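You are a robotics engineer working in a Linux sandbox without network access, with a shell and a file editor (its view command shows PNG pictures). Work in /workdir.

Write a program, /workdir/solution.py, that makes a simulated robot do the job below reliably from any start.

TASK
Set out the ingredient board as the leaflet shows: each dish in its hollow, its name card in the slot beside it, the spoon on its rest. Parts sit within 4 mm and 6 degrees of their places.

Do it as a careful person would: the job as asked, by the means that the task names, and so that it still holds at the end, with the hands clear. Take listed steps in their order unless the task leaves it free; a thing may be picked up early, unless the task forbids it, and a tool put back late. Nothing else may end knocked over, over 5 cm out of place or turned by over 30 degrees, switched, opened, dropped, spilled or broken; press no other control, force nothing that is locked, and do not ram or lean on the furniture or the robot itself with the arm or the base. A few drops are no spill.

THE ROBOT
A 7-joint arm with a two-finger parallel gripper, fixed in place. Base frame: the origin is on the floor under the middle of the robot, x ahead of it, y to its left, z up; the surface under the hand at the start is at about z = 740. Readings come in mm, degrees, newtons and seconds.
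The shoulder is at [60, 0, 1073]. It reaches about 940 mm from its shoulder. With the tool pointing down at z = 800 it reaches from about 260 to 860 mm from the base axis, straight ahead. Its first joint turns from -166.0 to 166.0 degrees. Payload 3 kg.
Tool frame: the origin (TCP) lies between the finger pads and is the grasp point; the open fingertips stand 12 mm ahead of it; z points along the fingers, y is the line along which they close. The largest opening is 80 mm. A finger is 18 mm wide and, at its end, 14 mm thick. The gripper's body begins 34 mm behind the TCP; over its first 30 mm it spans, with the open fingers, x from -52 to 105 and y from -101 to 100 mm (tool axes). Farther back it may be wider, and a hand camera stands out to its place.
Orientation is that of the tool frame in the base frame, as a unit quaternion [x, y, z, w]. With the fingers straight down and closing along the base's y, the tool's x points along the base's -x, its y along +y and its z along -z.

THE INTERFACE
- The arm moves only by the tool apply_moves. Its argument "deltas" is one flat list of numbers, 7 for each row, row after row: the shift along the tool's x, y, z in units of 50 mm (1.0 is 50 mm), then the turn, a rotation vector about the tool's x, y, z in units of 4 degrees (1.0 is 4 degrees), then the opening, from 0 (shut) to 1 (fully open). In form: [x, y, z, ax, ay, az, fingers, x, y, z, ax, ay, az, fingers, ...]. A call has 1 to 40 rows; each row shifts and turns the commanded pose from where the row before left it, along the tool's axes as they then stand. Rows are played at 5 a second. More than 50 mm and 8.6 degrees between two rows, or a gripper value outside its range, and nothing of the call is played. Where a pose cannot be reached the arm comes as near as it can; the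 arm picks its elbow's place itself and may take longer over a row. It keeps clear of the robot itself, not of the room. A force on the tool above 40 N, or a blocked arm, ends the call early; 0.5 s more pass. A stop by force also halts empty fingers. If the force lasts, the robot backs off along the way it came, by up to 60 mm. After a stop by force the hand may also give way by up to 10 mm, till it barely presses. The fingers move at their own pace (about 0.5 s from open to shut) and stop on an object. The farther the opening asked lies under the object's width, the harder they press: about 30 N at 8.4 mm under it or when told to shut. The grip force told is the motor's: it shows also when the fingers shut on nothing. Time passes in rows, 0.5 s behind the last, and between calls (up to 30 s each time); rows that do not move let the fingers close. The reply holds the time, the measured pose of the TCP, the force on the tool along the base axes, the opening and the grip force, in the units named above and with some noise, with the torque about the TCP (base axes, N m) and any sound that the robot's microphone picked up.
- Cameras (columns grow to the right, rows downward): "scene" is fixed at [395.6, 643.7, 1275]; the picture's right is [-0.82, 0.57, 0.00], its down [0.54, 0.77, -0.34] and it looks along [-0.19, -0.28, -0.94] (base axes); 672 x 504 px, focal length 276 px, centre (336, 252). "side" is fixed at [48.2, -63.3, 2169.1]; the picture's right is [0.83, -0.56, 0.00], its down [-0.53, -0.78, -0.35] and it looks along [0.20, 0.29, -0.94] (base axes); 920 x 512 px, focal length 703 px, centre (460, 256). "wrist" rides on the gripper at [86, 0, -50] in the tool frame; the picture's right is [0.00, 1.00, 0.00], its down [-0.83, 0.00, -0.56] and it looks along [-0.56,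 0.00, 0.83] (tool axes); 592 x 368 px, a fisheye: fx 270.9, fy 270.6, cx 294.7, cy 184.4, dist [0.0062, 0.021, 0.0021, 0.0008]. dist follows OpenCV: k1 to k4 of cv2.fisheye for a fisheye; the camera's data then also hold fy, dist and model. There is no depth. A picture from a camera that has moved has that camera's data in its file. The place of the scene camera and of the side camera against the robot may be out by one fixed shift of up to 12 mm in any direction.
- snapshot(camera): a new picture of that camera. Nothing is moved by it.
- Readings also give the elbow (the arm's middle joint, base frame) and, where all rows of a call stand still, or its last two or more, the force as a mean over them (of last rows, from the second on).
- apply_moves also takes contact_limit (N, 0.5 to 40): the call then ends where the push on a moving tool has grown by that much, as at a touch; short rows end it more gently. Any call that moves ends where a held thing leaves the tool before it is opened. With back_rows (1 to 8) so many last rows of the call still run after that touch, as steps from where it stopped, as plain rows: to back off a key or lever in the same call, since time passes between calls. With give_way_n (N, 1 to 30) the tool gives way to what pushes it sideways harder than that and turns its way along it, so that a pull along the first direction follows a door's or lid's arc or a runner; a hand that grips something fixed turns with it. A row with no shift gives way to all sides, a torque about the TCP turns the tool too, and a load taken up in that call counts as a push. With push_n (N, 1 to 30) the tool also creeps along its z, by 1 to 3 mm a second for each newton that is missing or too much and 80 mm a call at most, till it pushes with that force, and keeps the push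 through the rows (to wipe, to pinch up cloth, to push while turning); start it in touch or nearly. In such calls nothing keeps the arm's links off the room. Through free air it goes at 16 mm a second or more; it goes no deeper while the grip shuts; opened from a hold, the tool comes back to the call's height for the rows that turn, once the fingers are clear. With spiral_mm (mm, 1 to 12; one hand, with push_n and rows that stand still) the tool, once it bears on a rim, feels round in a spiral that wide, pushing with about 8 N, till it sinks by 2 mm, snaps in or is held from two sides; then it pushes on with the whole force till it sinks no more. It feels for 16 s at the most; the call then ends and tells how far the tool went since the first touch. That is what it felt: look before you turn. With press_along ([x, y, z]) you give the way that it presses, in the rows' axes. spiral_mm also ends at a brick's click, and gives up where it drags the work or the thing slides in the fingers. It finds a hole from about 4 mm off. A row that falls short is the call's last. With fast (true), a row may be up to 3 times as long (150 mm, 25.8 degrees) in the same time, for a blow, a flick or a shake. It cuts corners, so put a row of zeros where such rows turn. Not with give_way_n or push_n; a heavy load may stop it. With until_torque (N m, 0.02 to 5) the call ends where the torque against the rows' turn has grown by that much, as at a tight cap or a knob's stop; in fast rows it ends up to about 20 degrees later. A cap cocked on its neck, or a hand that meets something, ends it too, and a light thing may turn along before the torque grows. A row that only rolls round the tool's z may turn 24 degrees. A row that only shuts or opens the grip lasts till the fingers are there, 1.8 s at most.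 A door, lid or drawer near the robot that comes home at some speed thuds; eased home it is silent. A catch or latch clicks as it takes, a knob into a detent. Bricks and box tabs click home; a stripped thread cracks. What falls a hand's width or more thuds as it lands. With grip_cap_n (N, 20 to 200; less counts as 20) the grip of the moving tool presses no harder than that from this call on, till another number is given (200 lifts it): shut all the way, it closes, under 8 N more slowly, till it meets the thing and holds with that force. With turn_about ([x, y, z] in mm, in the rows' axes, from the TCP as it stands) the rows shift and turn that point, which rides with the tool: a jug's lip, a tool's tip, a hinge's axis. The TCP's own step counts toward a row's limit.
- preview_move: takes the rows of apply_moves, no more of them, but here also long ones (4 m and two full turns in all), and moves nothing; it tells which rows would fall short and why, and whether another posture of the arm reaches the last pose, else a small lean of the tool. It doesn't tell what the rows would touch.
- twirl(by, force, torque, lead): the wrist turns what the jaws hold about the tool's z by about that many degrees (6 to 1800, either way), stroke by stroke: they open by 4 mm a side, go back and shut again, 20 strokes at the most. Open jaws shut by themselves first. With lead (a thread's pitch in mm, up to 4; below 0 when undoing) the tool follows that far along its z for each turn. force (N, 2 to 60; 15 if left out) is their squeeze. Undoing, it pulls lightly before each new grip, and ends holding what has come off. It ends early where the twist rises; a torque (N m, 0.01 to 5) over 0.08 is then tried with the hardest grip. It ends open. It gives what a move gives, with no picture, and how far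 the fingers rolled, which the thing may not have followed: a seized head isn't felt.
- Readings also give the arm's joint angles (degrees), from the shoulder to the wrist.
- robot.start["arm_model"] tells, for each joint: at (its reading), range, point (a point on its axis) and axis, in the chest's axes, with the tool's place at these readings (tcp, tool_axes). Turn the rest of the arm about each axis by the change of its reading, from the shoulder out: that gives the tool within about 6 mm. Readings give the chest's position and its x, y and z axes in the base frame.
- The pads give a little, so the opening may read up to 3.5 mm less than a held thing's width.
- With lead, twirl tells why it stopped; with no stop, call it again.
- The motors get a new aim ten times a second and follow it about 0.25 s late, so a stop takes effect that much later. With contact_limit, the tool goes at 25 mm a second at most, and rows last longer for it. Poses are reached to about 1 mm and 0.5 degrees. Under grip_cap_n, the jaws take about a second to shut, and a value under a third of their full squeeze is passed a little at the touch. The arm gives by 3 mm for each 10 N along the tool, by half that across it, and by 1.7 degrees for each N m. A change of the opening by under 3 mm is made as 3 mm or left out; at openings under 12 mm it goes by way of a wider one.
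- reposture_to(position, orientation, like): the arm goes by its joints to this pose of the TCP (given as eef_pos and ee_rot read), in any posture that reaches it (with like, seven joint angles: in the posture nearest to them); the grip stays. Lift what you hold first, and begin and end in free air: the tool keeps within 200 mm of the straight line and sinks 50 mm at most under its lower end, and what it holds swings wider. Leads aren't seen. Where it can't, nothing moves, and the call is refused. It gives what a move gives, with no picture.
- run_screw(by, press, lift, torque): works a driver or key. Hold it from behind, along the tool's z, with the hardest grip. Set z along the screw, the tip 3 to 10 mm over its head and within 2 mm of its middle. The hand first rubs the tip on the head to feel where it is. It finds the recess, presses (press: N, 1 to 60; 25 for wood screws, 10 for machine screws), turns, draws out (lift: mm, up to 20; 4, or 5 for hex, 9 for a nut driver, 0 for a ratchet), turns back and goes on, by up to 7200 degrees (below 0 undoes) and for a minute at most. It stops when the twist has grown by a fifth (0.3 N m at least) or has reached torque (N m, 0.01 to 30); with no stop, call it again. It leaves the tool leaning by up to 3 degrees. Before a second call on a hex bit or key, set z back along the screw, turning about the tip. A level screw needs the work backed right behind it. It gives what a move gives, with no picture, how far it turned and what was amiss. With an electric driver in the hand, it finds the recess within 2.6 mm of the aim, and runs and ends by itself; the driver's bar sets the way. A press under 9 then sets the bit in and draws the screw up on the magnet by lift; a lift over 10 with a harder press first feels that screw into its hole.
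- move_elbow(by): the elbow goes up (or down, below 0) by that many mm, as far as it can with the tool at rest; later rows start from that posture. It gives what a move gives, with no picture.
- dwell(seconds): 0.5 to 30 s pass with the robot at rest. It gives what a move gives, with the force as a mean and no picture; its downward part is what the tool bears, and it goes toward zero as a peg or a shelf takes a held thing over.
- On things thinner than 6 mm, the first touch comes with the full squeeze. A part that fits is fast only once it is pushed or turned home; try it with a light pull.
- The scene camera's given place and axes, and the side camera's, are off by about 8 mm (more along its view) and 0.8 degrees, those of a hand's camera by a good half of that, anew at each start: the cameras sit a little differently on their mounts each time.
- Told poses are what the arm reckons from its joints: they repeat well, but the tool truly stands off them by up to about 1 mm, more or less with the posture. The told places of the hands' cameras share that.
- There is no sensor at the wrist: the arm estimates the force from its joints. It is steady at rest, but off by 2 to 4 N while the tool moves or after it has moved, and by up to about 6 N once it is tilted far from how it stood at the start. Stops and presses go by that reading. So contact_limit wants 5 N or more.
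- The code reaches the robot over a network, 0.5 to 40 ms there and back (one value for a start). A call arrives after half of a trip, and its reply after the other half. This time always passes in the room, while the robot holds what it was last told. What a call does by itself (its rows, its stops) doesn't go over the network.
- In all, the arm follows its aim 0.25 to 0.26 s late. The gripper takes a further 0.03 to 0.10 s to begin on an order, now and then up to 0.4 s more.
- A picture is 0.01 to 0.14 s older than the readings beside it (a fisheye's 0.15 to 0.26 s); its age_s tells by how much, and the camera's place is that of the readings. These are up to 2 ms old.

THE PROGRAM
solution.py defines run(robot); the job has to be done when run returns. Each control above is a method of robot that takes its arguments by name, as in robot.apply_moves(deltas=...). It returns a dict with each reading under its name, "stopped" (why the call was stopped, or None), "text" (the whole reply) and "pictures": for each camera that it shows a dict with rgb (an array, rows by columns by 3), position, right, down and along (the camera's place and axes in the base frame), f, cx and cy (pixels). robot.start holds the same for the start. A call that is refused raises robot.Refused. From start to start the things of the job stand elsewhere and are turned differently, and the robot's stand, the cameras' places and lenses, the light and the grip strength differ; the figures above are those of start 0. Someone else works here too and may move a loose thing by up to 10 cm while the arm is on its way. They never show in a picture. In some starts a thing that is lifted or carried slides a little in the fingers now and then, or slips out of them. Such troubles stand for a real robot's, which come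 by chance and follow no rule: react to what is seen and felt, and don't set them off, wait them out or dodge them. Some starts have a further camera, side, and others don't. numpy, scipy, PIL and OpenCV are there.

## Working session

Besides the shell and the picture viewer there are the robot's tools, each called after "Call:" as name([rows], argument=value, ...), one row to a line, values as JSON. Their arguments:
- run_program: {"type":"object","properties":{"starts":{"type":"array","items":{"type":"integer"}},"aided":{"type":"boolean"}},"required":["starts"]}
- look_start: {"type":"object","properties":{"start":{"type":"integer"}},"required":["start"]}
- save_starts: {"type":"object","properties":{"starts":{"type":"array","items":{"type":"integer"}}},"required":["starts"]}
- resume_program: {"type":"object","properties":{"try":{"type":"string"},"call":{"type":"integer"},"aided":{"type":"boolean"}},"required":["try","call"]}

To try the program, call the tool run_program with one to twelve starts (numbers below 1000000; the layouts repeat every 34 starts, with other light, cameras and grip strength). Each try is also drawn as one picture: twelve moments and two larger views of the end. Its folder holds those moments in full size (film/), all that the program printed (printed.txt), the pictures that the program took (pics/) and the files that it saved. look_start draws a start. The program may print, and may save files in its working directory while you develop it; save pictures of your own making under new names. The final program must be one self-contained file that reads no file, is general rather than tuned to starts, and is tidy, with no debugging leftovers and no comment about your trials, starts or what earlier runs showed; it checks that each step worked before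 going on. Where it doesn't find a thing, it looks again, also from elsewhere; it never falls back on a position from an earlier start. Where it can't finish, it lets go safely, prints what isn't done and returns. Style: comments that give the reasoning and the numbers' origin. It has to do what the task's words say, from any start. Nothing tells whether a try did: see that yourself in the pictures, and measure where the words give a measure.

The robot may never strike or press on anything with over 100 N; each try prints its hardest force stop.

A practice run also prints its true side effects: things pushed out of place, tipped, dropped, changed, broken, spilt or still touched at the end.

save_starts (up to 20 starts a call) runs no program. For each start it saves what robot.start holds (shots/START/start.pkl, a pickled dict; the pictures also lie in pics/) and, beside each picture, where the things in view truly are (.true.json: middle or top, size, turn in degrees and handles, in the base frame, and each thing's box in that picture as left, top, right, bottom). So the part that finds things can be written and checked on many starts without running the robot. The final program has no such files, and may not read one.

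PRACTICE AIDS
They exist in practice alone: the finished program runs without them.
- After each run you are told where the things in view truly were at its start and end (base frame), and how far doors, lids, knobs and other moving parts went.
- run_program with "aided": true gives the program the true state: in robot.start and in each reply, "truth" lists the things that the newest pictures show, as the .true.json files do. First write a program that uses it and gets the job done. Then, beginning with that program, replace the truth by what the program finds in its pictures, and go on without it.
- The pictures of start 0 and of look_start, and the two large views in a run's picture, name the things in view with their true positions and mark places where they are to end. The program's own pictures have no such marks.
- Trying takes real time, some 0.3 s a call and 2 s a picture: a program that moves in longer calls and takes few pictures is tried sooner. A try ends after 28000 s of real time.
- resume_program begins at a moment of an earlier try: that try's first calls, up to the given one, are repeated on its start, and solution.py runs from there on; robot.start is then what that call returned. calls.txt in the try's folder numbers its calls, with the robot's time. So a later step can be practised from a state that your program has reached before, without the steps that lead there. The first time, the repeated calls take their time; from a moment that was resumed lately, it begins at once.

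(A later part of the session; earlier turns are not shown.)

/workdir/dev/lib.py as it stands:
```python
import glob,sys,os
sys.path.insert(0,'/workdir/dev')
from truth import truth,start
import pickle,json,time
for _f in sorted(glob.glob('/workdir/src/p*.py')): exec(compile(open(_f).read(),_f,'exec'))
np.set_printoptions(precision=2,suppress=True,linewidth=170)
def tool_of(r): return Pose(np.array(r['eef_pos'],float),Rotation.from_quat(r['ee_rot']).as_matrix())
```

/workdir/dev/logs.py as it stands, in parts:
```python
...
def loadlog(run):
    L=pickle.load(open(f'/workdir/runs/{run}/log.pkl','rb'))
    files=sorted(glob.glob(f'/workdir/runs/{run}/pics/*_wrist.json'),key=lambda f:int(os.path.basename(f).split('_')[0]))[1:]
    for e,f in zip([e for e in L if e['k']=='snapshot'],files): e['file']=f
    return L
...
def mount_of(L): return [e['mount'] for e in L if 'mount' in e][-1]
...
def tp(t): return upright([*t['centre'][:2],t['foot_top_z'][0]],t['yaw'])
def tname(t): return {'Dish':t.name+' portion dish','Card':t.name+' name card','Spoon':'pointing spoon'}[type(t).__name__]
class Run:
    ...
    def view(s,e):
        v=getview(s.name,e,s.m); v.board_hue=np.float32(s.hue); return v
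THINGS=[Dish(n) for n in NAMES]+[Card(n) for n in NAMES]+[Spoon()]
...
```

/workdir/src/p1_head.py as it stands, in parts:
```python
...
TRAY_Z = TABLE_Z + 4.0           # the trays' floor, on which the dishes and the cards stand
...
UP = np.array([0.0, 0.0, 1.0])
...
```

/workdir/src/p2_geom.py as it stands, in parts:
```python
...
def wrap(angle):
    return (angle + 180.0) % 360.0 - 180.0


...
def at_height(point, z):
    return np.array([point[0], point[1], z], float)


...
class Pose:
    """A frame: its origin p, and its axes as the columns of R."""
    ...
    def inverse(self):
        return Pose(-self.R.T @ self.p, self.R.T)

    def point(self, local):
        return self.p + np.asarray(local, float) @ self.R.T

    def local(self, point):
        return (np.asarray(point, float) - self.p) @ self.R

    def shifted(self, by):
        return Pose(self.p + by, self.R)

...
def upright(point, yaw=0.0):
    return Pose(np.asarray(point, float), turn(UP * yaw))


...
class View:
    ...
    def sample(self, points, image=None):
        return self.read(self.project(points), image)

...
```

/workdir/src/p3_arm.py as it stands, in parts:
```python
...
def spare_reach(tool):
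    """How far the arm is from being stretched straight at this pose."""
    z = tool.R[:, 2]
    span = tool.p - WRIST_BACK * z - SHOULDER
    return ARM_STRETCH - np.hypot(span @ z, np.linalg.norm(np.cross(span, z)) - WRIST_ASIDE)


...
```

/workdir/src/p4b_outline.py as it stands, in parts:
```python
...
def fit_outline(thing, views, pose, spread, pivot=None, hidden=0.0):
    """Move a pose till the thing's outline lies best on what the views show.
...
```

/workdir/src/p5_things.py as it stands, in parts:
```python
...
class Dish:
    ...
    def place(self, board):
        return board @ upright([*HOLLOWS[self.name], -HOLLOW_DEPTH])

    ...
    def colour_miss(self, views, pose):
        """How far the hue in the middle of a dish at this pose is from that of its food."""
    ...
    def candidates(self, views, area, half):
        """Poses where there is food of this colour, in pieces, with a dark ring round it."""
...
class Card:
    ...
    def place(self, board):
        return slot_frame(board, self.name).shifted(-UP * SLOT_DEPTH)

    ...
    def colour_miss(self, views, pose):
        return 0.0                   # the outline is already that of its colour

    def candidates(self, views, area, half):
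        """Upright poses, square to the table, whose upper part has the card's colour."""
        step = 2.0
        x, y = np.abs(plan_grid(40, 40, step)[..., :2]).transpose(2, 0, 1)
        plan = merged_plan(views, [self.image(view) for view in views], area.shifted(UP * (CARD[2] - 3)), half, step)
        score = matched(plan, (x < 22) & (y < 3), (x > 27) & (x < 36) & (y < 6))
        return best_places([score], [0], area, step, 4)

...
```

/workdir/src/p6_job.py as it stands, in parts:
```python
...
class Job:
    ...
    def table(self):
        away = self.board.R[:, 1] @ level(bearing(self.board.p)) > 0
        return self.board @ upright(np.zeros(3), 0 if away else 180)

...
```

Call:
run_program(starts=[34,35,36,37,38,39,40,41], aided=true)

```text
start 34: the program ran to its end; ended at 1116 s after 845 calls; force stops 0; side effects: none; picture: runs/014_start34/film.png
truly, at the start (base frame, mm): ingredient board middle [355.0, 391.0, 756.0], turned -48.0 degrees; pointing spoon middle [105.0, 560.0, 754.0], turned 45.0 degrees; potato portion dish middle [134.0, 805.0, 771.0], turned -134.0 degrees; potato name card middle [534.0, 142.0, 765.0], turned -45.0 degrees; tomato portion dish middle [646.0, 132.0, 765.0], turned -29.0 degrees; tomato name card middle [664.0, 272.0, 765.0], turned -45.0 degrees; chilli portion dish middle [274.0, 735.0, 765.0], turned -102.0 degrees; chilli name card middle [599.0, 207.0, 765.0], turned -45.0 degrees; ginger portion dish middle [602.0, -14.0, 765.0], turned -147.0 degrees; ginger name card middle [501.0, 110.0, 765.0], turned -45.0 degrees; onion portion dish middle [185.0, 647.0, 765.0], turned -45.0 degrees; onion name card middle [696.0, 305.0, 765.0], turned -45.0 degrees; fenugreek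 portion dish middle [766.0, 193.0, 771.0], turned -45.0 degrees; fenugreek name card middle [631.0, 240.0, 765.0], turned -45.0 degrees; carrot portion dish middle [23.0, 688.0, 771.0], turned -25.0 degrees; carrot name card middle [566.0, 175.0, 765.0], turned -45.0 degrees
truly, at the end (base frame, mm): ingredient board middle [355.0, 391.0, 756.0], turned -48.0 degrees; pointing spoon middle [349.0, 178.0, 768.0], turned -47.0 degrees; potato portion dish middle [398.0, 430.0, 775.0], turned -119.0 degrees; potato name card middle [462.0, 488.0, 769.0], turned -48.0 degrees; tomato portion dish middle [335.0, 542.0, 769.0], turned -27.0 degrees; tomato name card middle [379.0, 580.0, 769.0], turned -48.0 degrees; chilli portion dish middle [504.0, 356.0, 769.0], turned -103.0 degrees; chilli name card middle [547.0, 395.0, 769.0], turned -48.0 degrees; ginger portion dish middle [243.0, 510.0, 769.0], turned -147.0 degrees; ginger name card middle [187.0, 477.0, 769.0], turned -48.0 degrees; onion portion dish middle [463.0, 266.0, 769.0], turned -44.0 degrees; onion name card middle [423.0, 218.0, 769.0], turned -48.0 degrees; fenugreek portion dish middle [259.0, 397.0, 775.0], turned -47.0 degrees; fenugreek name card middle [210.0, 333.0, 769.0], turned -48.0 degrees; carrot portion dish middle [353.0, 294.0, 775.0], turned -7.0 degrees; carrot name card middle [280.0, 256.0, 769.0], turned -47.0 degrees
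  survey missed spoon
  ~~ slide 130 set_out/put/carry potato dish [-0.0, -1.0, 8.0] tilt 1 w 2.2
chilli card: it does not sit well in its place
  >> 270 set_out/put/insert/grip_afresh chilli card
chilli card: it did not come to stand on the board
  !! 280 set_out/let_go chilli card | chilli name card [548.0, 397.0, 769.0] -48.0 -> [546.0, 395.0, 769.0] -48.0 tilt 0
  >> 294 set_out/put/insert/grip_afresh chilli card
  !! 332 set_out/put ginger card | chilli name card [546.0, 395.0, 769.0] -48.0 -> [547.0, 395.0, 769.0] -48.0 tilt 0
  >> 414 set_out/search spoon
spoon: it does not sit well in its place
  >> 467 set_out/put/find_board spoon
spoon: it does not sit well in its place
spoon: it does not sit well in its place
spoon: it does not sit well in its place
spoon: it does not sit well in its place
  >> 572 review/inspect potato dish
  >> 576 review/inspect potato card
  >> 583 review/inspect ginger card
ginger card: it does not sit well in its place
  >> 590 review/inspect carrot card
carrot card: the arm could not reach a pose
ginger card: it does not sit well in its place
ginger card: it does not sit well in its place
ginger card: it does not sit well in its place
ginger card: it does not sit well in its place
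ginger card: it does not sit well in its place
carrot card: the arm could not reach a pose
carrot card: the arm could not reach a pose
carrot card: the arm could not reach a pose
carrot card: the arm could not reach a pose
carrot card: the arm could not reach a pose
spoon: it does not sit well in its place
spoon: it does not sit well in its place
spoon: it does not sit well in its place
spoon: it does not sit well in its place
spoon: it does not sit well in its place
  >> 842 review/inspect potato dish
Not in place: ginger card, carrot card, spoon
calls 845 clock 1116.0

start 35: the program ran to its end; ended at 659 s after 481 calls; force stops 0; side effects: none; picture: runs/014_start35/film.png
truly, at the start (base frame, mm): ingredient board middle [447.0, 421.0, 756.0], turned -46.0 degrees; pointing spoon middle [177.0, 581.0, 754.0], turned 45.0 degrees; potato portion dish middle [215.0, 804.0, 771.0], turned -45.0 degrees; potato name card middle [605.0, 151.0, 765.0], turned -46.0 degrees; tomato portion dish middle [731.0, 120.0, 765.0], turned -37.0 degrees; tomato name card middle [738.0, 278.0, 765.0], turned -46.0 degrees; chilli portion dish middle [334.0, 743.0, 765.0], turned -45.0 degrees; chilli name card middle [672.0, 215.0, 765.0], turned -46.0 degrees; ginger portion dish middle [638.0, 59.0, 765.0], turned 8.0 degrees; ginger name card middle [572.0, 119.0, 765.0], turned -46.0 degrees; onion portion dish middle [257.0, 669.0, 765.0], turned -45.0 degrees; onion name card middle [771.0, 310.0, 765.0], turned -46.0 degrees; fenugreek portion dish middle [838.0, 197.0, 771.0], turned -46.0 degrees; fenugreek name card middle [705.0, 247.0, 765.0], turned -46.0 degrees; carrot portion dish middle [67.0, 685.0, 771.0], turned -102.0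 degrees; carrot name card middle [639.0, 183.0, 765.0], turned -46.0 degrees
truly, at the end (base frame, mm): ingredient board middle [447.0, 421.0, 756.0], turned -46.0 degrees; pointing spoon middle [449.0, 211.0, 768.0], turned -45.0 degrees; potato portion dish middle [490.0, 464.0, 775.0], turned -47.0 degrees; potato name card middle [550.0, 521.0, 769.0], turned -46.0 degrees; tomato portion dish middle [421.0, 571.0, 769.0], turned -37.0 degrees; tomato name card middle [464.0, 611.0, 769.0], turned -46.0 degrees; chilli portion dish middle [597.0, 391.0, 769.0], turned -44.0 degrees; chilli name card middle [638.0, 431.0, 769.0], turned -46.0 degrees; ginger portion dish middle [331.0, 536.0, 769.0], turned 9.0 degrees; ginger name card middle [277.0, 500.0, 769.0], turned -46.0 degrees; onion portion dish middle [559.0, 300.0, 769.0], turned -45.0 degrees; onion name card middle [522.0, 248.0, 769.0], turned -46.0 degrees; fenugreek portion dish middle [351.0, 424.0, 775.0], turned -47.0 degrees; fenugreek name card middle [304.0, 358.0, 769.0], turned -46.0 degrees; carrot portion dish middle [446.0, 324.0, 775.0], turned -111.0 degrees; carrot name card middle [377.0, 282.0, 769.0], turned -46.0 degrees
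  survey missed spoon
  !! 224 set_out/put chilli card | chilli name card [638.0, 432.0, 769.0] -46.0 -> [639.0, 434.0, 769.0] -46.0 tilt 8
chilli card: it does not sit well in its place
fenugreek card: it does not sit well in its place
fenugreek card: it does not sit well in its place
  >> 430 set_out/search spoon
The board is set out.
calls 481 clock 658.7

start 36: the program ran to its end; ended at 665 s after 485 calls; force stops 0; side effects: none; picture: runs/014_start36/film.png
truly, at the start (base frame, mm): ingredient board middle [396.0, 425.0, 756.0], turned -45.0 degrees; pointing spoon middle [94.0, 573.0, 754.0], turned 41.0 degrees; potato portion dish middle [135.0, 808.0, 771.0], turned 93.0 degrees; potato name card middle [540.0, 151.0, 765.0], turned -46.0 degrees; tomato portion dish middle [709.0, 74.0, 765.0], turned -71.0 degrees; tomato name card middle [671.0, 279.0, 765.0], turned -46.0 degrees; chilli portion dish middle [248.0, 711.0, 765.0], turned 42.0 degrees; chilli name card middle [605.0, 215.0, 765.0], turned -46.0 degrees; ginger portion dish middle [565.0, 46.0, 765.0], turned -103.0 degrees; ginger name card middle [507.0, 118.0, 765.0], turned -46.0 degrees; onion portion dish middle [179.0, 654.0, 765.0], turned -49.0 degrees; onion name card middle [704.0, 311.0, 765.0], turned -46.0 degrees; fenugreek portion dish middle [772.0, 199.0, 771.0], turned -46.0 degrees; fenugreek name card middle [638.0, 247.0, 765.0], turned -46.0 degrees; carrot portion dish middle [-23.0, 666.0, 771.0], turned -18.0 degrees; carrot name card middle [573.0, 183.0, 765.0], turned -46.0 degrees
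truly, at the end (base frame, mm): ingredient board middle [396.0, 424.0, 756.0], turned -45.0 degrees; pointing spoon middle [399.0, 214.0, 768.0], turned -45.0 degrees; potato portion dish middle [438.0, 467.0, 775.0], turned 86.0 degrees; potato name card middle [499.0, 527.0, 769.0], turned -45.0 degrees; tomato portion dish middle [370.0, 575.0, 769.0], turned -76.0 degrees; tomato name card middle [411.0, 616.0, 769.0], turned -46.0 degrees; chilli portion dish middle [546.0, 396.0, 769.0], turned 42.0 degrees; chilli name card middle [587.0, 438.0, 769.0], turned -46.0 degrees; ginger portion dish middle [276.0, 541.0, 769.0], turned -104.0 degrees; ginger name card middle [226.0, 503.0, 769.0], turned -45.0 degrees; onion portion dish middle [509.0, 305.0, 769.0], turned -50.0 degrees; onion name card middle [472.0, 254.0, 769.0], turned -45.0 degrees; fenugreek portion dish middle [301.0, 428.0, 775.0], turned -47.0 degrees; fenugreek name card middle [254.0, 361.0, 769.0], turned -45.0 degrees; carrot portion dish middle [397.0, 330.0, 775.0], turned -2.0 degrees; carrot name card middle [327.0, 286.0, 769.0], turned -46.0 degrees
  ~~ slide 129 set_out/put/carry potato dish [-21.0, -29.0, 62.0] tilt 9 w 0.0
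  stop 129 set_out/put/carry potato dish stopped in row 9: the held thing left the tool; the commanded pose is now the measured one
potato dish: a move was stopped: stopped in row 9: the held thing left the tool; the commanded pose is now the measured one
  >> 133 set_out/search potato dish
carrot dish: it does not sit well in its place
  >> 435 review/inspect ginger card
  >> 442 review/inspect spoon
spoon: it does not sit well in its place
  >> 479 review/inspect ginger card
The board is set out.
calls 485 clock 664.9

start 37: the program ran to its end; ended at 707 s after 515 calls; force stops 0; side effects: none; picture: runs/014_start37/film.png
truly, at the start (base frame, mm): ingredient board middle [477.0, 353.0, 756.0], turned -45.0 degrees; pointing spoon middle [217.0, 517.0, 754.0], turned 45.0 degrees; potato portion dish middle [254.0, 740.0, 771.0], turned -45.0 degrees; potato name card middle [645.0, 115.0, 765.0], turned -45.0 degrees; tomato portion dish middle [787.0, 76.0, 765.0], turned -45.0 degrees; tomato name card middle [775.0, 245.0, 765.0], turned -45.0 degrees; chilli portion dish middle [384.0, 663.0, 765.0], turned -29.0 degrees; chilli name card middle [710.0, 180.0, 765.0], turned -45.0 degrees; ginger portion dish middle [717.0, -34.0, 765.0], turned -121.0 degrees; ginger name card middle [613.0, 82.0, 765.0], turned -45.0 degrees; onion portion dish middle [296.0, 605.0, 765.0], turned -45.0 degrees; onion name card middle [807.0, 278.0, 765.0], turned -45.0 degrees; fenugreek portion dish middle [877.0, 166.0, 771.0], turned -45.0 degrees; fenugreek name card middle [743.0, 213.0, 765.0], turned -45.0 degrees; carrot portion dish middle [128.0, 612.0, 771.0], turned -45.0 degrees; carrot name card middle [678.0, 147.0, 765.0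], turned -45.0 degrees
truly, at the end (base frame, mm): ingredient board middle [477.0, 353.0, 756.0], turned -45.0 degrees; pointing spoon middle [482.0, 141.0, 768.0], turned -44.0 degrees; potato portion dish middle [520.0, 395.0, 775.0], turned -45.0 degrees; potato name card middle [579.0, 455.0, 769.0], turned -45.0 degrees; tomato portion dish middle [449.0, 504.0, 769.0], turned -40.0 degrees; tomato name card middle [491.0, 544.0, 769.0], turned 135.0 degrees; chilli portion dish middle [626.0, 327.0, 769.0], turned -36.0 degrees; chilli name card middle [667.0, 366.0, 769.0], turned -45.0 degrees; ginger portion dish middle [359.0, 465.0, 769.0], turned -120.0 degrees; ginger name card middle [306.0, 429.0, 769.0], turned -45.0 degrees; onion portion dish middle [591.0, 233.0, 769.0], turned -44.0 degrees; onion name card middle [555.0, 182.0, 769.0], turned -45.0 degrees; fenugreek portion dish middle [382.0, 355.0, 775.0], turned -46.0 degrees; fenugreek name card middle [335.0, 287.0, 769.0], turned -45.0 degrees; carrot portion dish middle [480.0, 257.0, 775.0], turned -45.0 degrees; carrot name card middle [409.0, 214.0, 769.0], turned -45.0 degrees
  ~~ slide 65 set_out/take tomato dish [0.0, -0.0, 14.0] tilt 2 w 3.7
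chilli card: it does not sit well in its place
chilli card: a finger met something on the way down
chilli card: a finger met something on the way down
chilli card: a finger met something on the way down
chilli card: a finger met something on the way down
spoon: it does not sit well in its place
spoon: it does not sit well in its place
  >> 471 review/inspect ginger card
chilli card: a finger met something on the way down
chilli card: a finger met something on the way down
chilli card: a finger met something on the way down
Stopped: row 5 steps farther than a row can; nothing moved
Not in place: chilli card
calls 514 clock 706.8

start 38: the program ran to its end; ended at 688 s after 491 calls; force stops 0; side effects: none; picture: runs/014_start38/film.png
truly, at the start (base frame, mm): ingredient board middle [421.0, -386.0, 756.0], turned 46.0 degrees; pointing spoon middle [599.0, -134.0, 754.0], turned -44.0 degrees; potato portion dish middle [822.0, -167.0, 771.0], turned -134.0 degrees; potato name card middle [177.0, -569.0, 765.0], turned -135.0 degrees; tomato portion dish middle [138.0, -711.0, 765.0], turned -135.0 degrees; tomato name card middle [308.0, -699.0, 765.0], turned -135.0 degrees; chilli portion dish middle [764.0, -287.0, 765.0], turned -134.0 degrees; chilli name card middle [243.0, -634.0, 765.0], turned -135.0 degrees; ginger portion dish middle [21.0, -648.0, 765.0], turned -103.0 degrees; ginger name card middle [145.0, -537.0, 765.0], turned -135.0 degrees; onion portion dish middle [688.0, -212.0, 765.0], turned -134.0 degrees; onion name card middle [340.0, -732.0, 765.0], turned -135.0 degrees; fenugreek portion dish middle [228.0, -801.0, 771.0], turned -135.0 degrees; fenugreek name card middle [275.0, -667.0, 765.0],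 turned -135.0 degrees; carrot portion dish middle [670.0, -17.0, 771.0], turned -45.0 degrees; carrot name card middle [210.0, -602.0, 765.0], turned -135.0 degrees
truly, at the end (base frame, mm): ingredient board middle [420.0, -386.0, 756.0], turned 46.0 degrees; pointing spoon middle [632.0, -379.0, 768.0], turned 47.0 degrees; potato portion dish middle [379.0, -343.0, 775.0], turned -133.0 degrees; potato name card middle [316.0, -283.0, 769.0], turned -134.0 degrees; tomato portion dish middle [271.0, -414.0, 769.0], turned -133.0 degrees; tomato name card middle [230.0, -373.0, 769.0], turned -134.0 degrees; chilli portion dish middle [444.0, -236.0, 769.0], turned -132.0 degrees; chilli name card middle [404.0, -194.0, 769.0], turned -134.0 degrees; ginger portion dish middle [306.0, -507.0, 769.0], turned -101.0 degrees; ginger name card middle [346.0, -556.0, 769.0], turned -134.0 degrees; onion portion dish middle [538.0, -269.0, 769.0], turned -134.0 degrees; onion name card middle [590.0, -306.0, 769.0], turned -134.0 degrees; fenugreek portion dish middle [419.0, -479.0, 775.0], turned -138.0 degrees; fenugreek name card middle [487.0, -526.0, 769.0], turned -134.0 degrees; carrot portion dish middle [516.0, -381.0, 775.0], turned -37.0 degrees; carrot name card middle [560.0, -452.0, 769.0], turned -134.0 degrees
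  !! 79 set_out/take tomato dish | tomato portion dish [138.0, -711.0, 765.0] -135.0 -> [125.0, -646.0, 765.0] -138.0 tilt 0
  !! 80 set_out/take tomato dish | tomato portion dish [125.0, -646.0, 765.0] -138.0 -> [120.0, -618.0, 765.0] -136.0 tilt 0
tomato dish: it is not where it was
  >> 83 set_out/search tomato dish
  >> 368 set_out/put/insert/grip_afresh potato card
spoon: it does not sit well in its place
spoon: it does not sit well in its place
spoon: it does not sit well in its place
  >> 485 review/inspect potato card
The board is set out.
calls 491 clock 687.8

start 39: the program ran to its end; ended at 583 s after 414 calls; force stops 0; side effects: none; picture: runs/014_start39/film.png
truly, at the start (base frame, mm): ingredient board middle [441.0, 401.0, 756.0], turned -48.0 degrees; pointing spoon middle [170.0, 564.0, 754.0], turned 43.0 degrees; potato portion dish middle [217.0, 786.0, 771.0], turned -47.0 degrees; potato name card middle [605.0, 142.0, 765.0], turned -45.0 degrees; tomato portion dish middle [746.0, 103.0, 765.0], turned -45.0 degrees; tomato name card middle [735.0, 272.0, 765.0], turned -45.0 degrees; chilli portion dish middle [337.0, 733.0, 765.0], turned 38.0 degrees; chilli name card middle [670.0, 207.0, 765.0], turned -45.0 degrees; ginger portion dish middle [651.0, 13.0, 765.0], turned -132.0 degrees; ginger name card middle [572.0, 110.0, 765.0], turned -45.0 degrees; onion portion dish middle [253.0, 649.0, 765.0], turned -47.0 degrees; onion name card middle [767.0, 305.0, 765.0], turned -45.0 degrees; fenugreek portion dish middle [837.0, 193.0, 771.0], turned -45.0 degrees; fenugreek name card middle [702.0, 240.0, 765.0], turned -45.0 degrees; carrot portion dish middle [85.0, 663.0, 771.0], turned -47.0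 degrees; carrot name card middle [637.0, 175.0, 765.0], turned -45.0 degrees
truly, at the end (base frame, mm): ingredient board middle [441.0, 401.0, 756.0], turned -48.0 degrees; pointing spoon middle [434.0, 190.0, 768.0], turned -48.0 degrees; potato portion dish middle [485.0, 440.0, 775.0], turned -36.0 degrees; potato name card middle [549.0, 497.0, 769.0], turned -48.0 degrees; tomato portion dish middle [422.0, 552.0, 769.0], turned -48.0 degrees; tomato name card middle [466.0, 590.0, 769.0], turned -48.0 degrees; chilli portion dish middle [589.0, 367.0, 769.0], turned 42.0 degrees; chilli name card middle [633.0, 404.0, 769.0], turned -48.0 degrees; ginger portion dish middle [330.0, 521.0, 769.0], turned -135.0 degrees; ginger name card middle [275.0, 487.0, 769.0], turned -48.0 degrees; onion portion dish middle [549.0, 275.0, 769.0], turned -48.0 degrees; onion name card middle [509.0, 226.0, 769.0], turned -48.0 degrees; fenugreek portion dish middle [347.0, 407.0, 775.0], turned -47.0 degrees; fenugreek name card middle [295.0, 345.0, 769.0], turned -48.0 degrees; carrot portion dish middle [438.0, 305.0, 775.0], turned -28.0 degrees; carrot name card middle [365.0, 266.0, 769.0], turned -48.0 degrees
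  !! 142 set_out/take fenugreek dish | fenugreek portion dish [837.0, 193.0, 771.0] -45.0 -> [785.0, 125.0, 771.0] -44.0 tilt 0
fenugreek dish: it is not where it was
  >> 146 set_out/search fenugreek dish
  >> 311 set_out/put/insert/grip_afresh onion card
The board is set out.
calls 414 clock 583.4

start 40: the program ran to its end; ended at 708 s after 500 calls; force stops 0; side effects: none; picture: runs/014_start40/film.png
truly, at the start (base frame, mm): ingredient board middle [604.0, 15.0, 756.0], turned -89.0 degrees; pointing spoon middle [531.0, 322.0, 754.0], turned 3.0 degrees; potato portion dish middle [677.0, 484.0, 771.0], turned 176.0 degrees; potato name card middle [528.0, -277.0, 765.0], turned -90.0 degrees; tomato portion dish middle [600.0, -405.0, 765.0], turned -90.0 degrees; tomato name card middle [712.0, -277.0, 765.0], turned -90.0 degrees; chilli portion dish middle [755.0, 336.0, 765.0], turned -87.0 degrees; chilli name card middle [620.0, -277.0, 765.0], turned -90.0 degrees; ginger portion dish middle [477.0, -378.0, 765.0], turned 123.0 degrees; ginger name card middle [482.0, -277.0, 765.0], turned -90.0 degrees; onion portion dish middle [648.0, 333.0, 765.0], turned -87.0 degrees; onion name card middle [758.0, -277.0, 765.0], turned -90.0 degrees; fenugreek portion dish middle [728.0, -405.0, 771.0], turned -90.0 degrees; fenugreek name card middle [666.0, -277.0, 765.0], turned -90.0 degrees; carrot portion dish middle [488.0, 432.0, 771.0], turned -19.0 degrees; carrot name card middle [574.0, -277.0, 765.0], turned -90.0 degrees
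truly, at the end (base frame, mm): ingredient board middle [604.0, 15.0, 756.0], turned -89.0 degrees; pointing spoon middle [462.0, -139.0, 768.0], turned -89.0 degrees; potato portion dish middle [665.0, 17.0, 775.0], turned 173.0 degrees; potato name card middle [750.0, 18.0, 769.0], turned -89.0 degrees; tomato portion dish middle [688.0, 142.0, 769.0], turned -92.0 degrees; tomato name card middle [747.0, 142.0, 769.0], turned -89.0 degrees; chilli portion dish middle [694.0, -110.0, 769.0], turned -88.0 degrees; chilli name card middle [752.0, -108.0, 769.0], turned -89.0 degrees; ginger portion dish middle [599.0, 178.0, 769.0], turned 120.0 degrees; ginger name card middle [535.0, 188.0, 769.0], turned -89.0 degrees; onion portion dish middle [606.0, -150.0, 769.0], turned -89.0 degrees; onion name card middle [542.0, -162.0, 769.0], turned -89.0 degrees; fenugreek portion dish middle [539.0, 83.0, 775.0], turned -89.0 degrees; fenugreek name card middle [458.0, 66.0, 769.0], turned -89.0 degrees; carrot portion dish middle [541.0, -54.0, 775.0], turned -38.0 degrees; carrot name card middle [459.0, -39.0, 769.0], turned -89.0 degrees
  !! 198 set_out/put tomato card | tomato name card [747.0, 141.0, 776.0] -89.0 -> [747.0, 142.0, 769.0] -89.0 tilt 0
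  >> 226 set_out/put/insert/grip_afresh chilli card
  >> 267 set_out/put/insert/grip_afresh potato card
potato card: it does not sit well in its place
  >> 308 set_out/put/insert/grip_afresh potato card
  >> 374 set_out/put/insert/grip_afresh onion card
  >> 415 set_out/put/insert/grip_afresh fenugreek card
  !! 452 set_out/put/insert carrot card | fenugreek name card [457.0, 66.0, 769.0] -89.0 -> [458.0, 66.0, 769.0] -89.0 tilt 0
  >> 494 review/inspect ginger card
The board is set out.
calls 500 clock 708.4

start 41: the program ran to its end; ended at 1160 s after 816 calls; force stops 0; side effects: none; picture: runs/014_start41/film.png
truly, at the start (base frame, mm): ingredient board middle [511.0, 402.0, 756.0], turned -48.0 degrees; pointing spoon middle [241.0, 569.0, 754.0], turned 44.0 degrees; potato portion dish middle [253.0, 782.0, 771.0], turned -10.0 degrees; potato name card middle [675.0, 142.0, 765.0], turned -45.0 degrees; tomato portion dish middle [822.0, 81.0, 765.0], turned 124.0 degrees; tomato name card middle [805.0, 272.0, 765.0], turned -45.0 degrees; chilli portion dish middle [400.0, 728.0, 765.0], turned -46.0 degrees; chilli name card middle [740.0, 207.0, 765.0], turned -45.0 degrees; ginger portion dish middle [740.0, 26.0, 765.0], turned -45.0 degrees; ginger name card middle [643.0, 110.0, 765.0], turned -45.0 degrees; onion portion dish middle [322.0, 654.0, 765.0], turned -46.0 degrees; onion name card middle [838.0, 305.0, 765.0], turned -45.0 degrees; fenugreek portion dish middle [907.0, 193.0, 771.0], turned -45.0 degrees; fenugreek name card middle [773.0, 240.0, 765.0], turned -45.0 degrees; carrot portion dish middle [128.0, 650.0, 771.0], turned 33.0 degrees; carrot name card middle [708.0, 175.0, 765.0], turned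 -45.0 degrees
truly, at the end (base frame, mm): ingredient board middle [511.0, 402.0, 756.0], turned -48.0 degrees; pointing spoon middle [504.0, 191.0, 768.0], turned -48.0 degrees; potato portion dish middle [555.0, 441.0, 775.0], turned -10.0 degrees; potato name card middle [619.0, 498.0, 769.0], turned -48.0 degrees; tomato portion dish middle [494.0, 552.0, 769.0], turned 124.0 degrees; tomato name card middle [536.0, 591.0, 769.0], turned -48.0 degrees; chilli portion dish middle [660.0, 365.0, 769.0], turned -49.0 degrees; chilli name card middle [703.0, 404.0, 769.0], turned -48.0 degrees; ginger portion dish middle [399.0, 521.0, 769.0], turned -47.0 degrees; ginger name card middle [346.0, 488.0, 769.0], turned 132.0 degrees; onion portion dish middle [619.0, 275.0, 769.0], turned -48.0 degrees; onion name card middle [578.0, 227.0, 769.0], turned 131.0 degrees; fenugreek portion dish middle [417.0, 410.0, 775.0], turned -49.0 degrees; fenugreek name card middle [366.0, 345.0, 769.0], turned -48.0 degrees; carrot portion dish middle [509.0, 307.0, 775.0], turned 27.0 degrees; carrot name card middle [436.0, 267.0, 769.0], turned -48.0 degrees
omato card
  >> 365 set_out/put/insert/grip_afresh tomato card
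  >> 381 set_out/put/insert/grip_afresh tomato card
  >> 397 set_out/put/insert/grip_afresh tomato card
  >> 413 set_out/put/insert/grip_afresh tomato card
  >> 429 set_out/put/insert/grip_afresh tomato card
  >> 445 set_out/put/insert/grip_afresh tomato card
  ~~ slide 455 set_out/put/insert tomato card [2.0, -1.0, 3.0] tilt 4 w 2.3
tomato card: it does not go into its slot
  !! 464 set_out/let_go tomato card | tomato name card [803.0, 278.0, 782.0] -48.0 -> [807.0, 270.0, 770.0] -45.0 tilt 17
  !! 475 set_out/take tomato card | potato name card [676.0, 144.0, 765.0] -45.0 -> [672.0, 149.0, 765.0] -47.0 tilt 0
  !! 475 set_out/take tomato card | ginger name card [643.0, 111.0, 765.0] -45.0 -> [637.0, 119.0, 765.0] -48.0 tilt 0
  !! 475 set_out/take tomato card | carrot name card [709.0, 176.0, 765.0] -45.0 -> [706.0, 180.0, 765.0] -48.0 tilt 0
  >> 479 set_out/put/insert/grip_afresh tomato card
  !! 482 set_out/put/insert/grip_afresh tomato card | tomato name card [532.0, 604.0, 787.0] -48.0 -> [524.0, 614.0, 779.0] -48.0 tilt 3
  >> 495 set_out/put/insert/grip_afresh tomato card
  >> 511 set_out/put/insert/grip_afresh tomato card
  !! 524 set_out/put tomato card | tomato name card [521.0, 609.0, 779.0] -49.0 -> [527.0, 603.0, 776.0] -50.0 tilt 25
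tomato card: it does not sit well in its place
  >> 546 set_out/put/insert/grip_afresh tomato card
  !! 549 set_out/put/insert/grip_afresh tomato card | tomato name card [530.0, 606.0, 784.0] -48.0 -> [528.0, 609.0, 779.0] -48.0 tilt 2
  ~~ slide 552 set_out/put/insert/carry tomato card [-30.0, -0.0, 84.0] tilt 2 w 0.0
  ~~ slide 553 set_out/put/insert/carry tomato card [-1.0, 8.0, -2.0] tilt 2 w 0.0
tomato card: it slipped out of the fingers
  >> 558 set_out/search tomato card
  survey off tomato card [4.  2.2 3.1] 20 2
  >> 581 set_out/put/insert/grip_afresh tomato card
  !! 584 set_out/put/insert/grip_afresh tomato card | tomato name card [537.0, 598.0, 782.0] -48.0 -> [538.0, 596.0, 779.0] -48.0 tilt 2
  ~~ slide 616 set_out/put/insert potato card [-0.0, 0.0, 4.0] tilt 0 w 2.2
  !! 618 set_out/put/insert potato card | tomato name card [536.0, 591.0, 769.0] -48.0 -> [536.0, 591.0, 769.0] -48.0 tilt 0
ginger card: it does not sit well in its place
ginger card: it does not sit well in its place
  ~~ slide 766 set_out/put/insert carrot card [-1.0, 1.0, 4.0] tilt 1 w 2.2
  >> 810 review/inspect ginger card
The board is set out.
calls 816 clock 1160.3
```

```bash
cd /workdir/dev; cat >> logs.py <<'E'
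def true_board(T):
    b=T['ingredient board']; return upright([*b['centre'][:2],758.2],b['yaw'])
def err(t,T,B):
    q=T[tname(t)]; e=t.place(B).local(q['centre'])-UP*t.height/2
    return e,(0 if isinstance(t,Dish) else wrap(2*(q['yaw']-B.yaw))/2),q['tilt']
def runs(prefix): return sorted(os.path.basename(p) for p in glob.glob(f'/workdir/runs/{prefix}*') if os.path.exists(p+'/log.pkl'))
E
cat > e1.py <<'E'
from logs import *
for run in runs(sys.argv[1]):
    L=loadlog(run); T=L[-1]['T']; B=[Pose(*e['board']) for e in L if 'board' in e][0]; b=T['ingredient board']
    out=[]
    for t in THINGS:
        e,y,tl=err(t,T,B)
        if np.linalg.norm(e[:2])>2.2 or abs(e[2])>2 or abs(y)>2 or tl>2 or isinstance(t,Spoon): out.append(f'{t.label} {e.round(1)} y{y:.0f} t{tl}')
    print(run,'board',(B.p-[*b['centre'][:2],758.2]).round(1),round(wrap(B.yaw-b['yaw']),1),mount_of(L).round(1),'|',' | '.join(out))
E
python e1.py 014; grep -v grip_afresh ../runs/014_start41/printed.txt | head -12 | cut -c1-200
```

```text
014_start34 board [-0.8 -0.5 -0.5] 0.2 [-2.3  1.2 -7.6  0.3  0.   0.2] | spoon [ 1.8 -0.9  0.5] y1 t0
014_start35 board [-1.5 -1.1 -0.9] 0.2 [-0.  -0.9  4.8 -0.7 -0.1  0. ] | potato dish [-0.6  2.6  0.7] y0 t0 | ginger dish [1.4 1.8 0.7] y0 t0 | spoon [0.2 2.7 0.9] y1 t0
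014_start36 board [-0.4  0.4 -1. ] -0.4 [ 0.8  0.7 -5.1 -0.5  0.2  0.4] | ginger dish [-2.5 -0.4  0.8] y0 t0 | spoon [0.3 0.6 1. ] y0 t0
014_start37 board [-0.1 -1.2 -0.9] 0.2 [ 1.   2.2 -1.7 -0.3  0.1  0.1] | chilli card [ 0.  -1.6  0.7] y-0 t6 | spoon [ 0.1 -0.3  0.9] y1 t0
014_start38 board [ 0.5  0.9 -1.3] -0.4 [-1.1 -3.4  0.7 -0.3 -0.2  0.5] | ginger dish [-2.7 -0.6  1.1] y0 t0 | potato card [-0.2  0.5  1.1] y0 t4 | spoon [ 0.4 -1.1  1.3] y1 t0
014_start39 board [ 0.2 -0.9 -0.8] -0.2 [ 1.5 -3.4  0.7  0.  -0.1 -0.7] | spoon [-0.1  0.4  0.8] y0 t0
014_start40 board [0.8 1.  0.8] 0.3 [  6.8  -2.9 -10.8  -0.4   0.1   0.1] | tomato dish [ 0.8 -2.1 -1. ] y0 t0 | chilli dish [ 2.9 -1.6 -1. ] y0 t0 | ginger dish [ 2.4  0.8 -1. ] y0 t0 | chilli card [ 2.2 -1.1 -1. ] y-0 t0 | carrot card [ 1.8 -1.5 -1. ] y-0 t0 | spoon [-0.2 -0.4 -0.8] y-0 t0
014_start41 board [-0.1 -1.5 -0.4] -0.2 [ 0.   2.5 -0.5 -0.3 -0.  -0.1] | spoon [-0.3  1.1  0.4] y0 t0
  survey missed tomato card
  >> 237 set_out/search tomato card
  survey off tomato card [-0.1 -4.7  6.4] 13 0
  ~~ slide 455 set_out/put/insert tomato card [2.0, -1.0, 3.0] tilt 4 w 2.3
tomato card: it does not go into its slot
  !! 464 set_out/let_go tomato card | tomato name card [803.0, 278.0, 782.0] -48.0 -> [807.0, 270.0, 770.0] -45.0 tilt 17
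  !! 475 set_out/take tomato card | potato name card [676.0, 144.0, 765.0] -45.0 -> [672.0, 149.0, 765.0] -47.0 tilt 0
  !! 475 set_out/take tomato card | ginger name card [643.0, 111.0, 765.0] -45.0 -> [637.0, 119.0, 765.0] -48.0 tilt 0
  !! 475 set_out/take tomato card | carrot name card [709.0, 176.0, 765.0] -45.0 -> [706.0, 180.0, 765.0] -48.0 tilt 0
  !! 524 set_out/put tomato card | tomato name card [521.0, 609.0, 779.0] -49.0 -> [527.0, 603.0, 776.0] -50.0 tilt 25
tomato card: it does not sit well in its place
  ~~ slide 552 set_out/put/insert/carry tomato card [-30.0, -0.0, 84.0] tilt 2 w 0.0
```

```bash
cd /workdir/dev; cat > e2.py <<'E'
from logs import *
# every feel in an insertion: where the card truly was relative to the slot
run=sys.argv[1]; R=Run(run); pat=sys.argv[2]; k=0
for e in R.L:
    if 'insert' in e['tag'] and pat in e['tag'] and e['k']=='apply_moves' and e['stopped'] and 'afresh' not in e['tag']:
        t=[t for t in THINGS if e['tag'].endswith(t.label)][0]
        x,y,tl=err(t,e['T'],R.B); tool=tool_of(e); o=t.place(R.B).inverse()@tool
        print(e['n'],t.label,x.round(1),'tilt',tl,'tcp',o.p.round(1),'lean',round(tool.tilt),'F',e['force'],'reach',round(spare_reach(tool))); k+=1
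        if k>=int(sys.argv[3]): break
E
python e2.py 014_start41 card 14; python e2.py 014_start40 card 20;  python e2.py 014_start39 card 20; python e2.py 014_start38 card 20;  python e2.py 014_start34 card 20
```

```text
197 chilli card [ 1.   0.9 10.2] tilt 0 tcp [ 1.   0.7 46.3] lean 0 F [-1.5, 0.5, -0.7] reach 43
213 chilli card [ 6.   0.4 10.2] tilt 0 tcp [ 5.7  0.3 47.2] lean 0 F [-1.3, 0.4, 0.6] reach 44
281 tomato card [-13.2   0.8  10.2] tilt 0 tcp [-0.8  1.1 46.8] lean 0 F [-0.5, 0.4, 0.1] reach 44
297 tomato card [-13.2   0.8  10.2] tilt 0 tcp [-0.5  1.1 46.9] lean 0 F [-0.9, 0.5, 0.0] reach 43
313 tomato card [-10.4   0.9  10.2] tilt 0 tcp [ 1.4  0.9 46.7] lean 0 F [-0.7, 1.0, 1.3] reach 44
329 tomato card [-13.9   1.4  10.2] tilt 0 tcp [-1.5  1.2 46.7] lean 0 F [-1.9, 0.1, 0.1] reach 43
345 tomato card [-12.5   1.5  10.2] tilt 0 tcp [ 0.2  1.5 47.1] lean 0 F [-0.3, 0.3, -0.6] reach 44
361 tomato card [-12.4   0.1  10.2] tilt 0 tcp [-0.3  0.2 46.5] lean 0 F [-0.5, 0.5, 0.0] reach 45
377 tomato card [-11.9   2.3  10.2] tilt 0 tcp [ 1.1  2.1 46.7] lean 0 F [-1.3, 0.7, -0.4] reach 43
393 tomato card [-14.6   0.7  11.2] tilt 2 tcp [-1.9  0.5 49.2] lean 0 F [0.3, 0.6, -0.1] reach 45
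409 tomato card [-12.4   0.1  10.2] tilt 0 tcp [ 1.1  0.5 46.6] lean 0 F [-0.5, 1.2, 1.0] reach 44
425 tomato card [-15.4   1.4  10.2] tilt 0 tcp [-0.9  1.6 47.2] lean 0 F [-1.1, 0.7, 0.6] reach 43
441 tomato card [-11.1   1.6  10.2] tilt 0 tcp [ 3.1  1.2 46.8] lean 0 F [-0.2, 1.4, 0.1] reach 44
457 tomato card [-16.    0.6  12.2] tilt 5 tcp [-3.   0.4 51.9] lean 0 F [-0.8, 0.8, 0.7] reach 44
222 chilli card [ 4.2 -0.1  9. ] tilt 0 tcp [ 2.2 -0.1 45.6] lean 10 F [0.4, 0.5, 0.9] reach 95
263 potato card [2.2 0.7 9. ] tilt 0 tcp [-0.7  1.1 49.3] lean 0 F [0.0, -0.4, 2.1] reach 112
304 potato card [ 3.2 -0.3  8. ] tilt 3 tcp [-13.8   0.2  50.5] lean 30 F [1.2, 0.1, 1.9] reach 100
370 onion card [ 3.5 -1.2  9. ] tilt 0 tcp [ 1.1 -0.8 45. ] lean 0 F [-0.5, 0.5, 0.5] reach 293
411 fenugreek card [ 1.6 -0.2  8. ] tilt 0 tcp [ 0.2  0.3 47.1] lean 0 F [0.2, 0.1, 0.4] reach 396
364 potato card [-0.2  0.5 11.1] tilt 0 tcp [-1.   1.5 53.5] lean 0 F [-3.1, 0.7, 1.2] reach 420
```

```bash
cd /workdir/dev; cat > e3.py <<'E'
from logs import *
# replay the first survey, reporting the true candidate and the best false one
def one(run,verbose=False):
    R=Run(run); E=[e for e in R.snaps if e['tag']==''][1:5]; V=[R.view(e) for e in E]
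    area=upright(at_height(R.table.p,TRAY_Z),R.table.yaw); out=[]
    for t in THINGS:
        T=tp(E[-1]['T'][tname(t)]); good=(0,0,0); bad=0
        for c in t.candidates(V,area,(600,260)):
            W=[v for v in V if np.linalg.norm((v.pose.p-c.p)[:2])<330] or V
            s=fit_outline(t,W,c,t.standing,c.shifted(UP*t.pivot),t.hidden); cm=t.colour_miss(W,s.pose)
            if np.linalg.norm((s.pose.p-T.p)[:2])<8: good=max(good,(s.support,cm,np.linalg.norm((s.pose.p-T.p)[:2])))
            elif cm<0.11: bad=max(bad,s.support)
        if good[0]<t.least_support+0.12 or good[1]>0.075 or good[2]>2.5 or bad>t.least_support-0.05: out.append(f'{t.label} {good[0]:.2f} c{good[1]:.2f} d{good[2]:.1f} /{bad:.2f}')
    return f'{run} hue{R.hue} '+' | '.join(out)
if __name__=='__main__':
    from multiprocessing import Pool
    with Pool(2) as p:
        for l in p.imap(one,[r for a in sys.argv[1:] for r in runs(a)]): print(l)
E
OMP_NUM_THREADS=1 python e3.py 014
cat > e4.py <<'E'
from logs import *
# hues of the true things, per run
for run in [r for a in sys.argv[2:] for r in runs(a)]:
    R=Run(run); E=[e for e in R.snaps if e['tag'] in('','survey')]; E=E[1:5] if E[0]['tag']=='' else E; V=[R.view(e) for e in E]
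    t=[t for t in THINGS if t.label==sys.argv[1]][0]; T=tp(E[-1]['T'][tname(t)]); out=''
    if isinstance(t,Spoon):
        if abs(wrap(T.yaw-R.table.yaw-90))>90: T=T@upright(np.zeros(3),180)
        groups=[[[x,y,4] for x in range(36,56,3) for y in (-5,0,5)],[[x,0,5] for x in range(-55,20,3)],[[x,y,-7] for x in range(-20,20,3) for y in (-16,16)]]
    else: groups=[[[x,0,42] for x in range(-18,19,3)]]
    for v in V:
        if np.linalg.norm((v.pose.p-T.p)[:2])<330:
            for g in groups:
                h,s=v.sample(T.point(g),v.hue); rgb,_=v.sample(T.point(g))
                if s.any(): out+=f' {np.median(h[s],0)}{int(np.median(rgb[s].max(1)))}'
            out+=' |'
    print(run,out)
E
python e4.py spoon 014 013;  python e4.py 'tomato card' 014
```

```text
014_start34 hue[0.26 0.18] tomato dish 0.33 c0.04 d0.8 /0.00 | potato dish 0.39 c0.01 d1.2 /0.05 | chilli dish 0.31 c0.02 d0.5 /0.04 | onion dish 0.38 c0.01 d1.3 /0.11 | tomato card 0.29 c0.00 d3.2 /0.26 | potato card 0.36 c0.00 d0.6 /0.03 | onion card 0.35 c0.00 d2.5 /0.09 | fenugreek card 0.29 c0.00 d3.0 /0.22 | spoon 0.30 c0.00 d1.4 /0.15
014_start35 hue[0.3 0.2] chilli dish 0.38 c0.02 d0.9 /0.06 | fenugreek dish 0.41 c0.02 d0.6 /0.08 | tomato card 0.32 c0.00 d1.6 /0.15 | chilli card 0.47 c0.00 d1.7 /0.24 | fenugreek card 0.35 c0.00 d2.4 /0.21 | spoon 0.30 c0.00 d1.1 /0.16
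014_start36 hue[0.16 0.06] onion dish 0.49 c0.04 d0.9 /0.30 | tomato card 0.34 c0.00 d1.8 /0.15 | onion card 0.33 c0.00 d0.8 /0.09 | fenugreek card 0.34 c0.00 d1.2 /0.23 | spoon 0.36 c0.00 d0.4 /0.15
014_start37 hue[0.23 0.17] tomato card 0.28 c0.00 d2.7 /0.16 | onion card 0.40 c0.00 d2.7 /0.10 | fenugreek card 0.38 c0.00 d2.0 /0.21 | spoon 0.39 c0.00 d0.4 /0.13
014_start38 hue[0.17 0.09] tomato card 0.28 c0.00 d2.1 /0.17 | fenugreek card 0.37 c0.00 d2.7 /0.17 | spoon 0.41 c0.00 d1.3 /0.18
014_start39 hue[0.3 0.2] chilli dish 0.38 c0.00 d0.4 /0.06 | tomato card 0.25 c0.00 d3.1 /0.16 | onion card 0.40 c0.00 d2.7 /0.11 | fenugreek card 0.35 c0.00 d2.8 /0.23 | spoon 0.35 c0.00 d1.1 /0.16
014_start40 hue[0.31 0.15] chilli dish 0.45 c0.00 d2.8 /0.09 | tomato card 0.34 c0.00 d1.0 /0.21 | chilli card 0.54 c0.00 d0.9 /0.32 | fenugreek card 0.41 c0.00 d1.5 /0.24 | spoon 0.44 c0.00 d1.3 /0.28
014_start41 hue[0.3  0.21] chilli dish 0.32 c0.01 d1.2 /0.05 | tomato card 0.23 c0.00 d3.5 /0.15 | chilli card 0.41 c0.00 d2.9 /0.20 | onion card 0.26 c0.00 d4.8 /0.12 | fenugreek card 0.33 c0.00 d3.5 /0.06 | spoon 0.40 c0.00 d1.2 /0.38
014_start34  [-0.16  0.03]204 [-0.17  0.02]206 [-0.07  0.13]159 | [-0.16  0.04]193 [-0.16  0.01]195 [-0.08  0.12]160 |
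014_start35  [-0.17  0.03]193 [-0.18  0.01]215 [-0.08  0.14]161 | [-0.17  0.03]210 [-0.2  -0.01]237 [-0.09  0.1 ]188 |
014_start36  [-0.14  0.05]160 [-0.16  0.03]182 [-0.06  0.15]144 | [-0.15  0.05]187 [-0.17  0.01]197 [-0.09  0.12]154 |
014_start37  [-0.16  0.05]170 [-0.17  0.03]170 [-0.06  0.13]133 | [-0.16  0.05]161 [-0.17  0.01]171 [-0.07  0.12]136 |
014_start38  [-0.16  0.05]158 [-0.17  0.03]157 [-0.06  0.13]120 | [-0.16  0.05]150 [-0.17  0.02]156 [-0.06  0.13]121 |
014_start39  [-0.17  0.03]164 [-0.18  0.01]179 [-0.08  0.13]137 | [-0.17  0.03]169 [-0.18  0.  ]183 [-0.09  0.13]141 |
014_start40  [-0.16  0.06]167 [-0.17  0.03]176 [-0.06  0.14]130 | [-0.16  0.05]180 [-0.18  0.01]200 [-0.07  0.12]157 |
014_start41  [-0.16  0.06]160 [-0.17  0.02]176 [-0.06  0.13]137 | [-0.17  0.05]182 [-0.17  0.02]188 [-0.07  0.14]153 |
013_start11  [-0.16  0.06]157 [-0.17  0.02]185 [-0.06  0.14]140 | [-0.16  0.05]173 [-0.17  0.  ]186 [-0.07  0.13]145 |
013_start28  [-0.16  0.02]233 [-0.19 -0.  ]255 [-0.08  0.13]201 | [-0.16  0.02]226 [-0.17 -0.01]231 [-0.07  0.15]179 |
013_start29  [-0.16  0.04]165 [-0.17  0.01]170 [-0.06  0.14]129 | [-0.16  0.03]179 [-0.18  0.  ]189 [-0.09  0.1 ]151 |
013_start4  [-0.16  0.05]194 [-0.17  0.02]191 [-0.06  0.14]143 | [-0.16  0.05]196 [-0.17  0.  ]219 [-0.08  0.12]174 |
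014_start34  [ 0.2 -0. ]174 |
014_start35  [ 0.43 -0.01]133 | [0.31 0.03]175 |
014_start36  [ 0.44 -0.04]155 | [0.38 0.08]153 |
014_start37  [ 0.31 -0.01]125 | [ 0.4  -0.05]137 |
014_start38  [0.25 0.01]127 | [ 0.32 -0.17]110 |
014_start39  [ 0.23 -0.01]129 | [ 0.4  -0.15]136 |
014_start40  [ 0.53 -0.05]117 | [0.56 0.01]133 |
014_start41  [ 0.32 -0.02]115 | [ 0.35 -0.05]151 |
```

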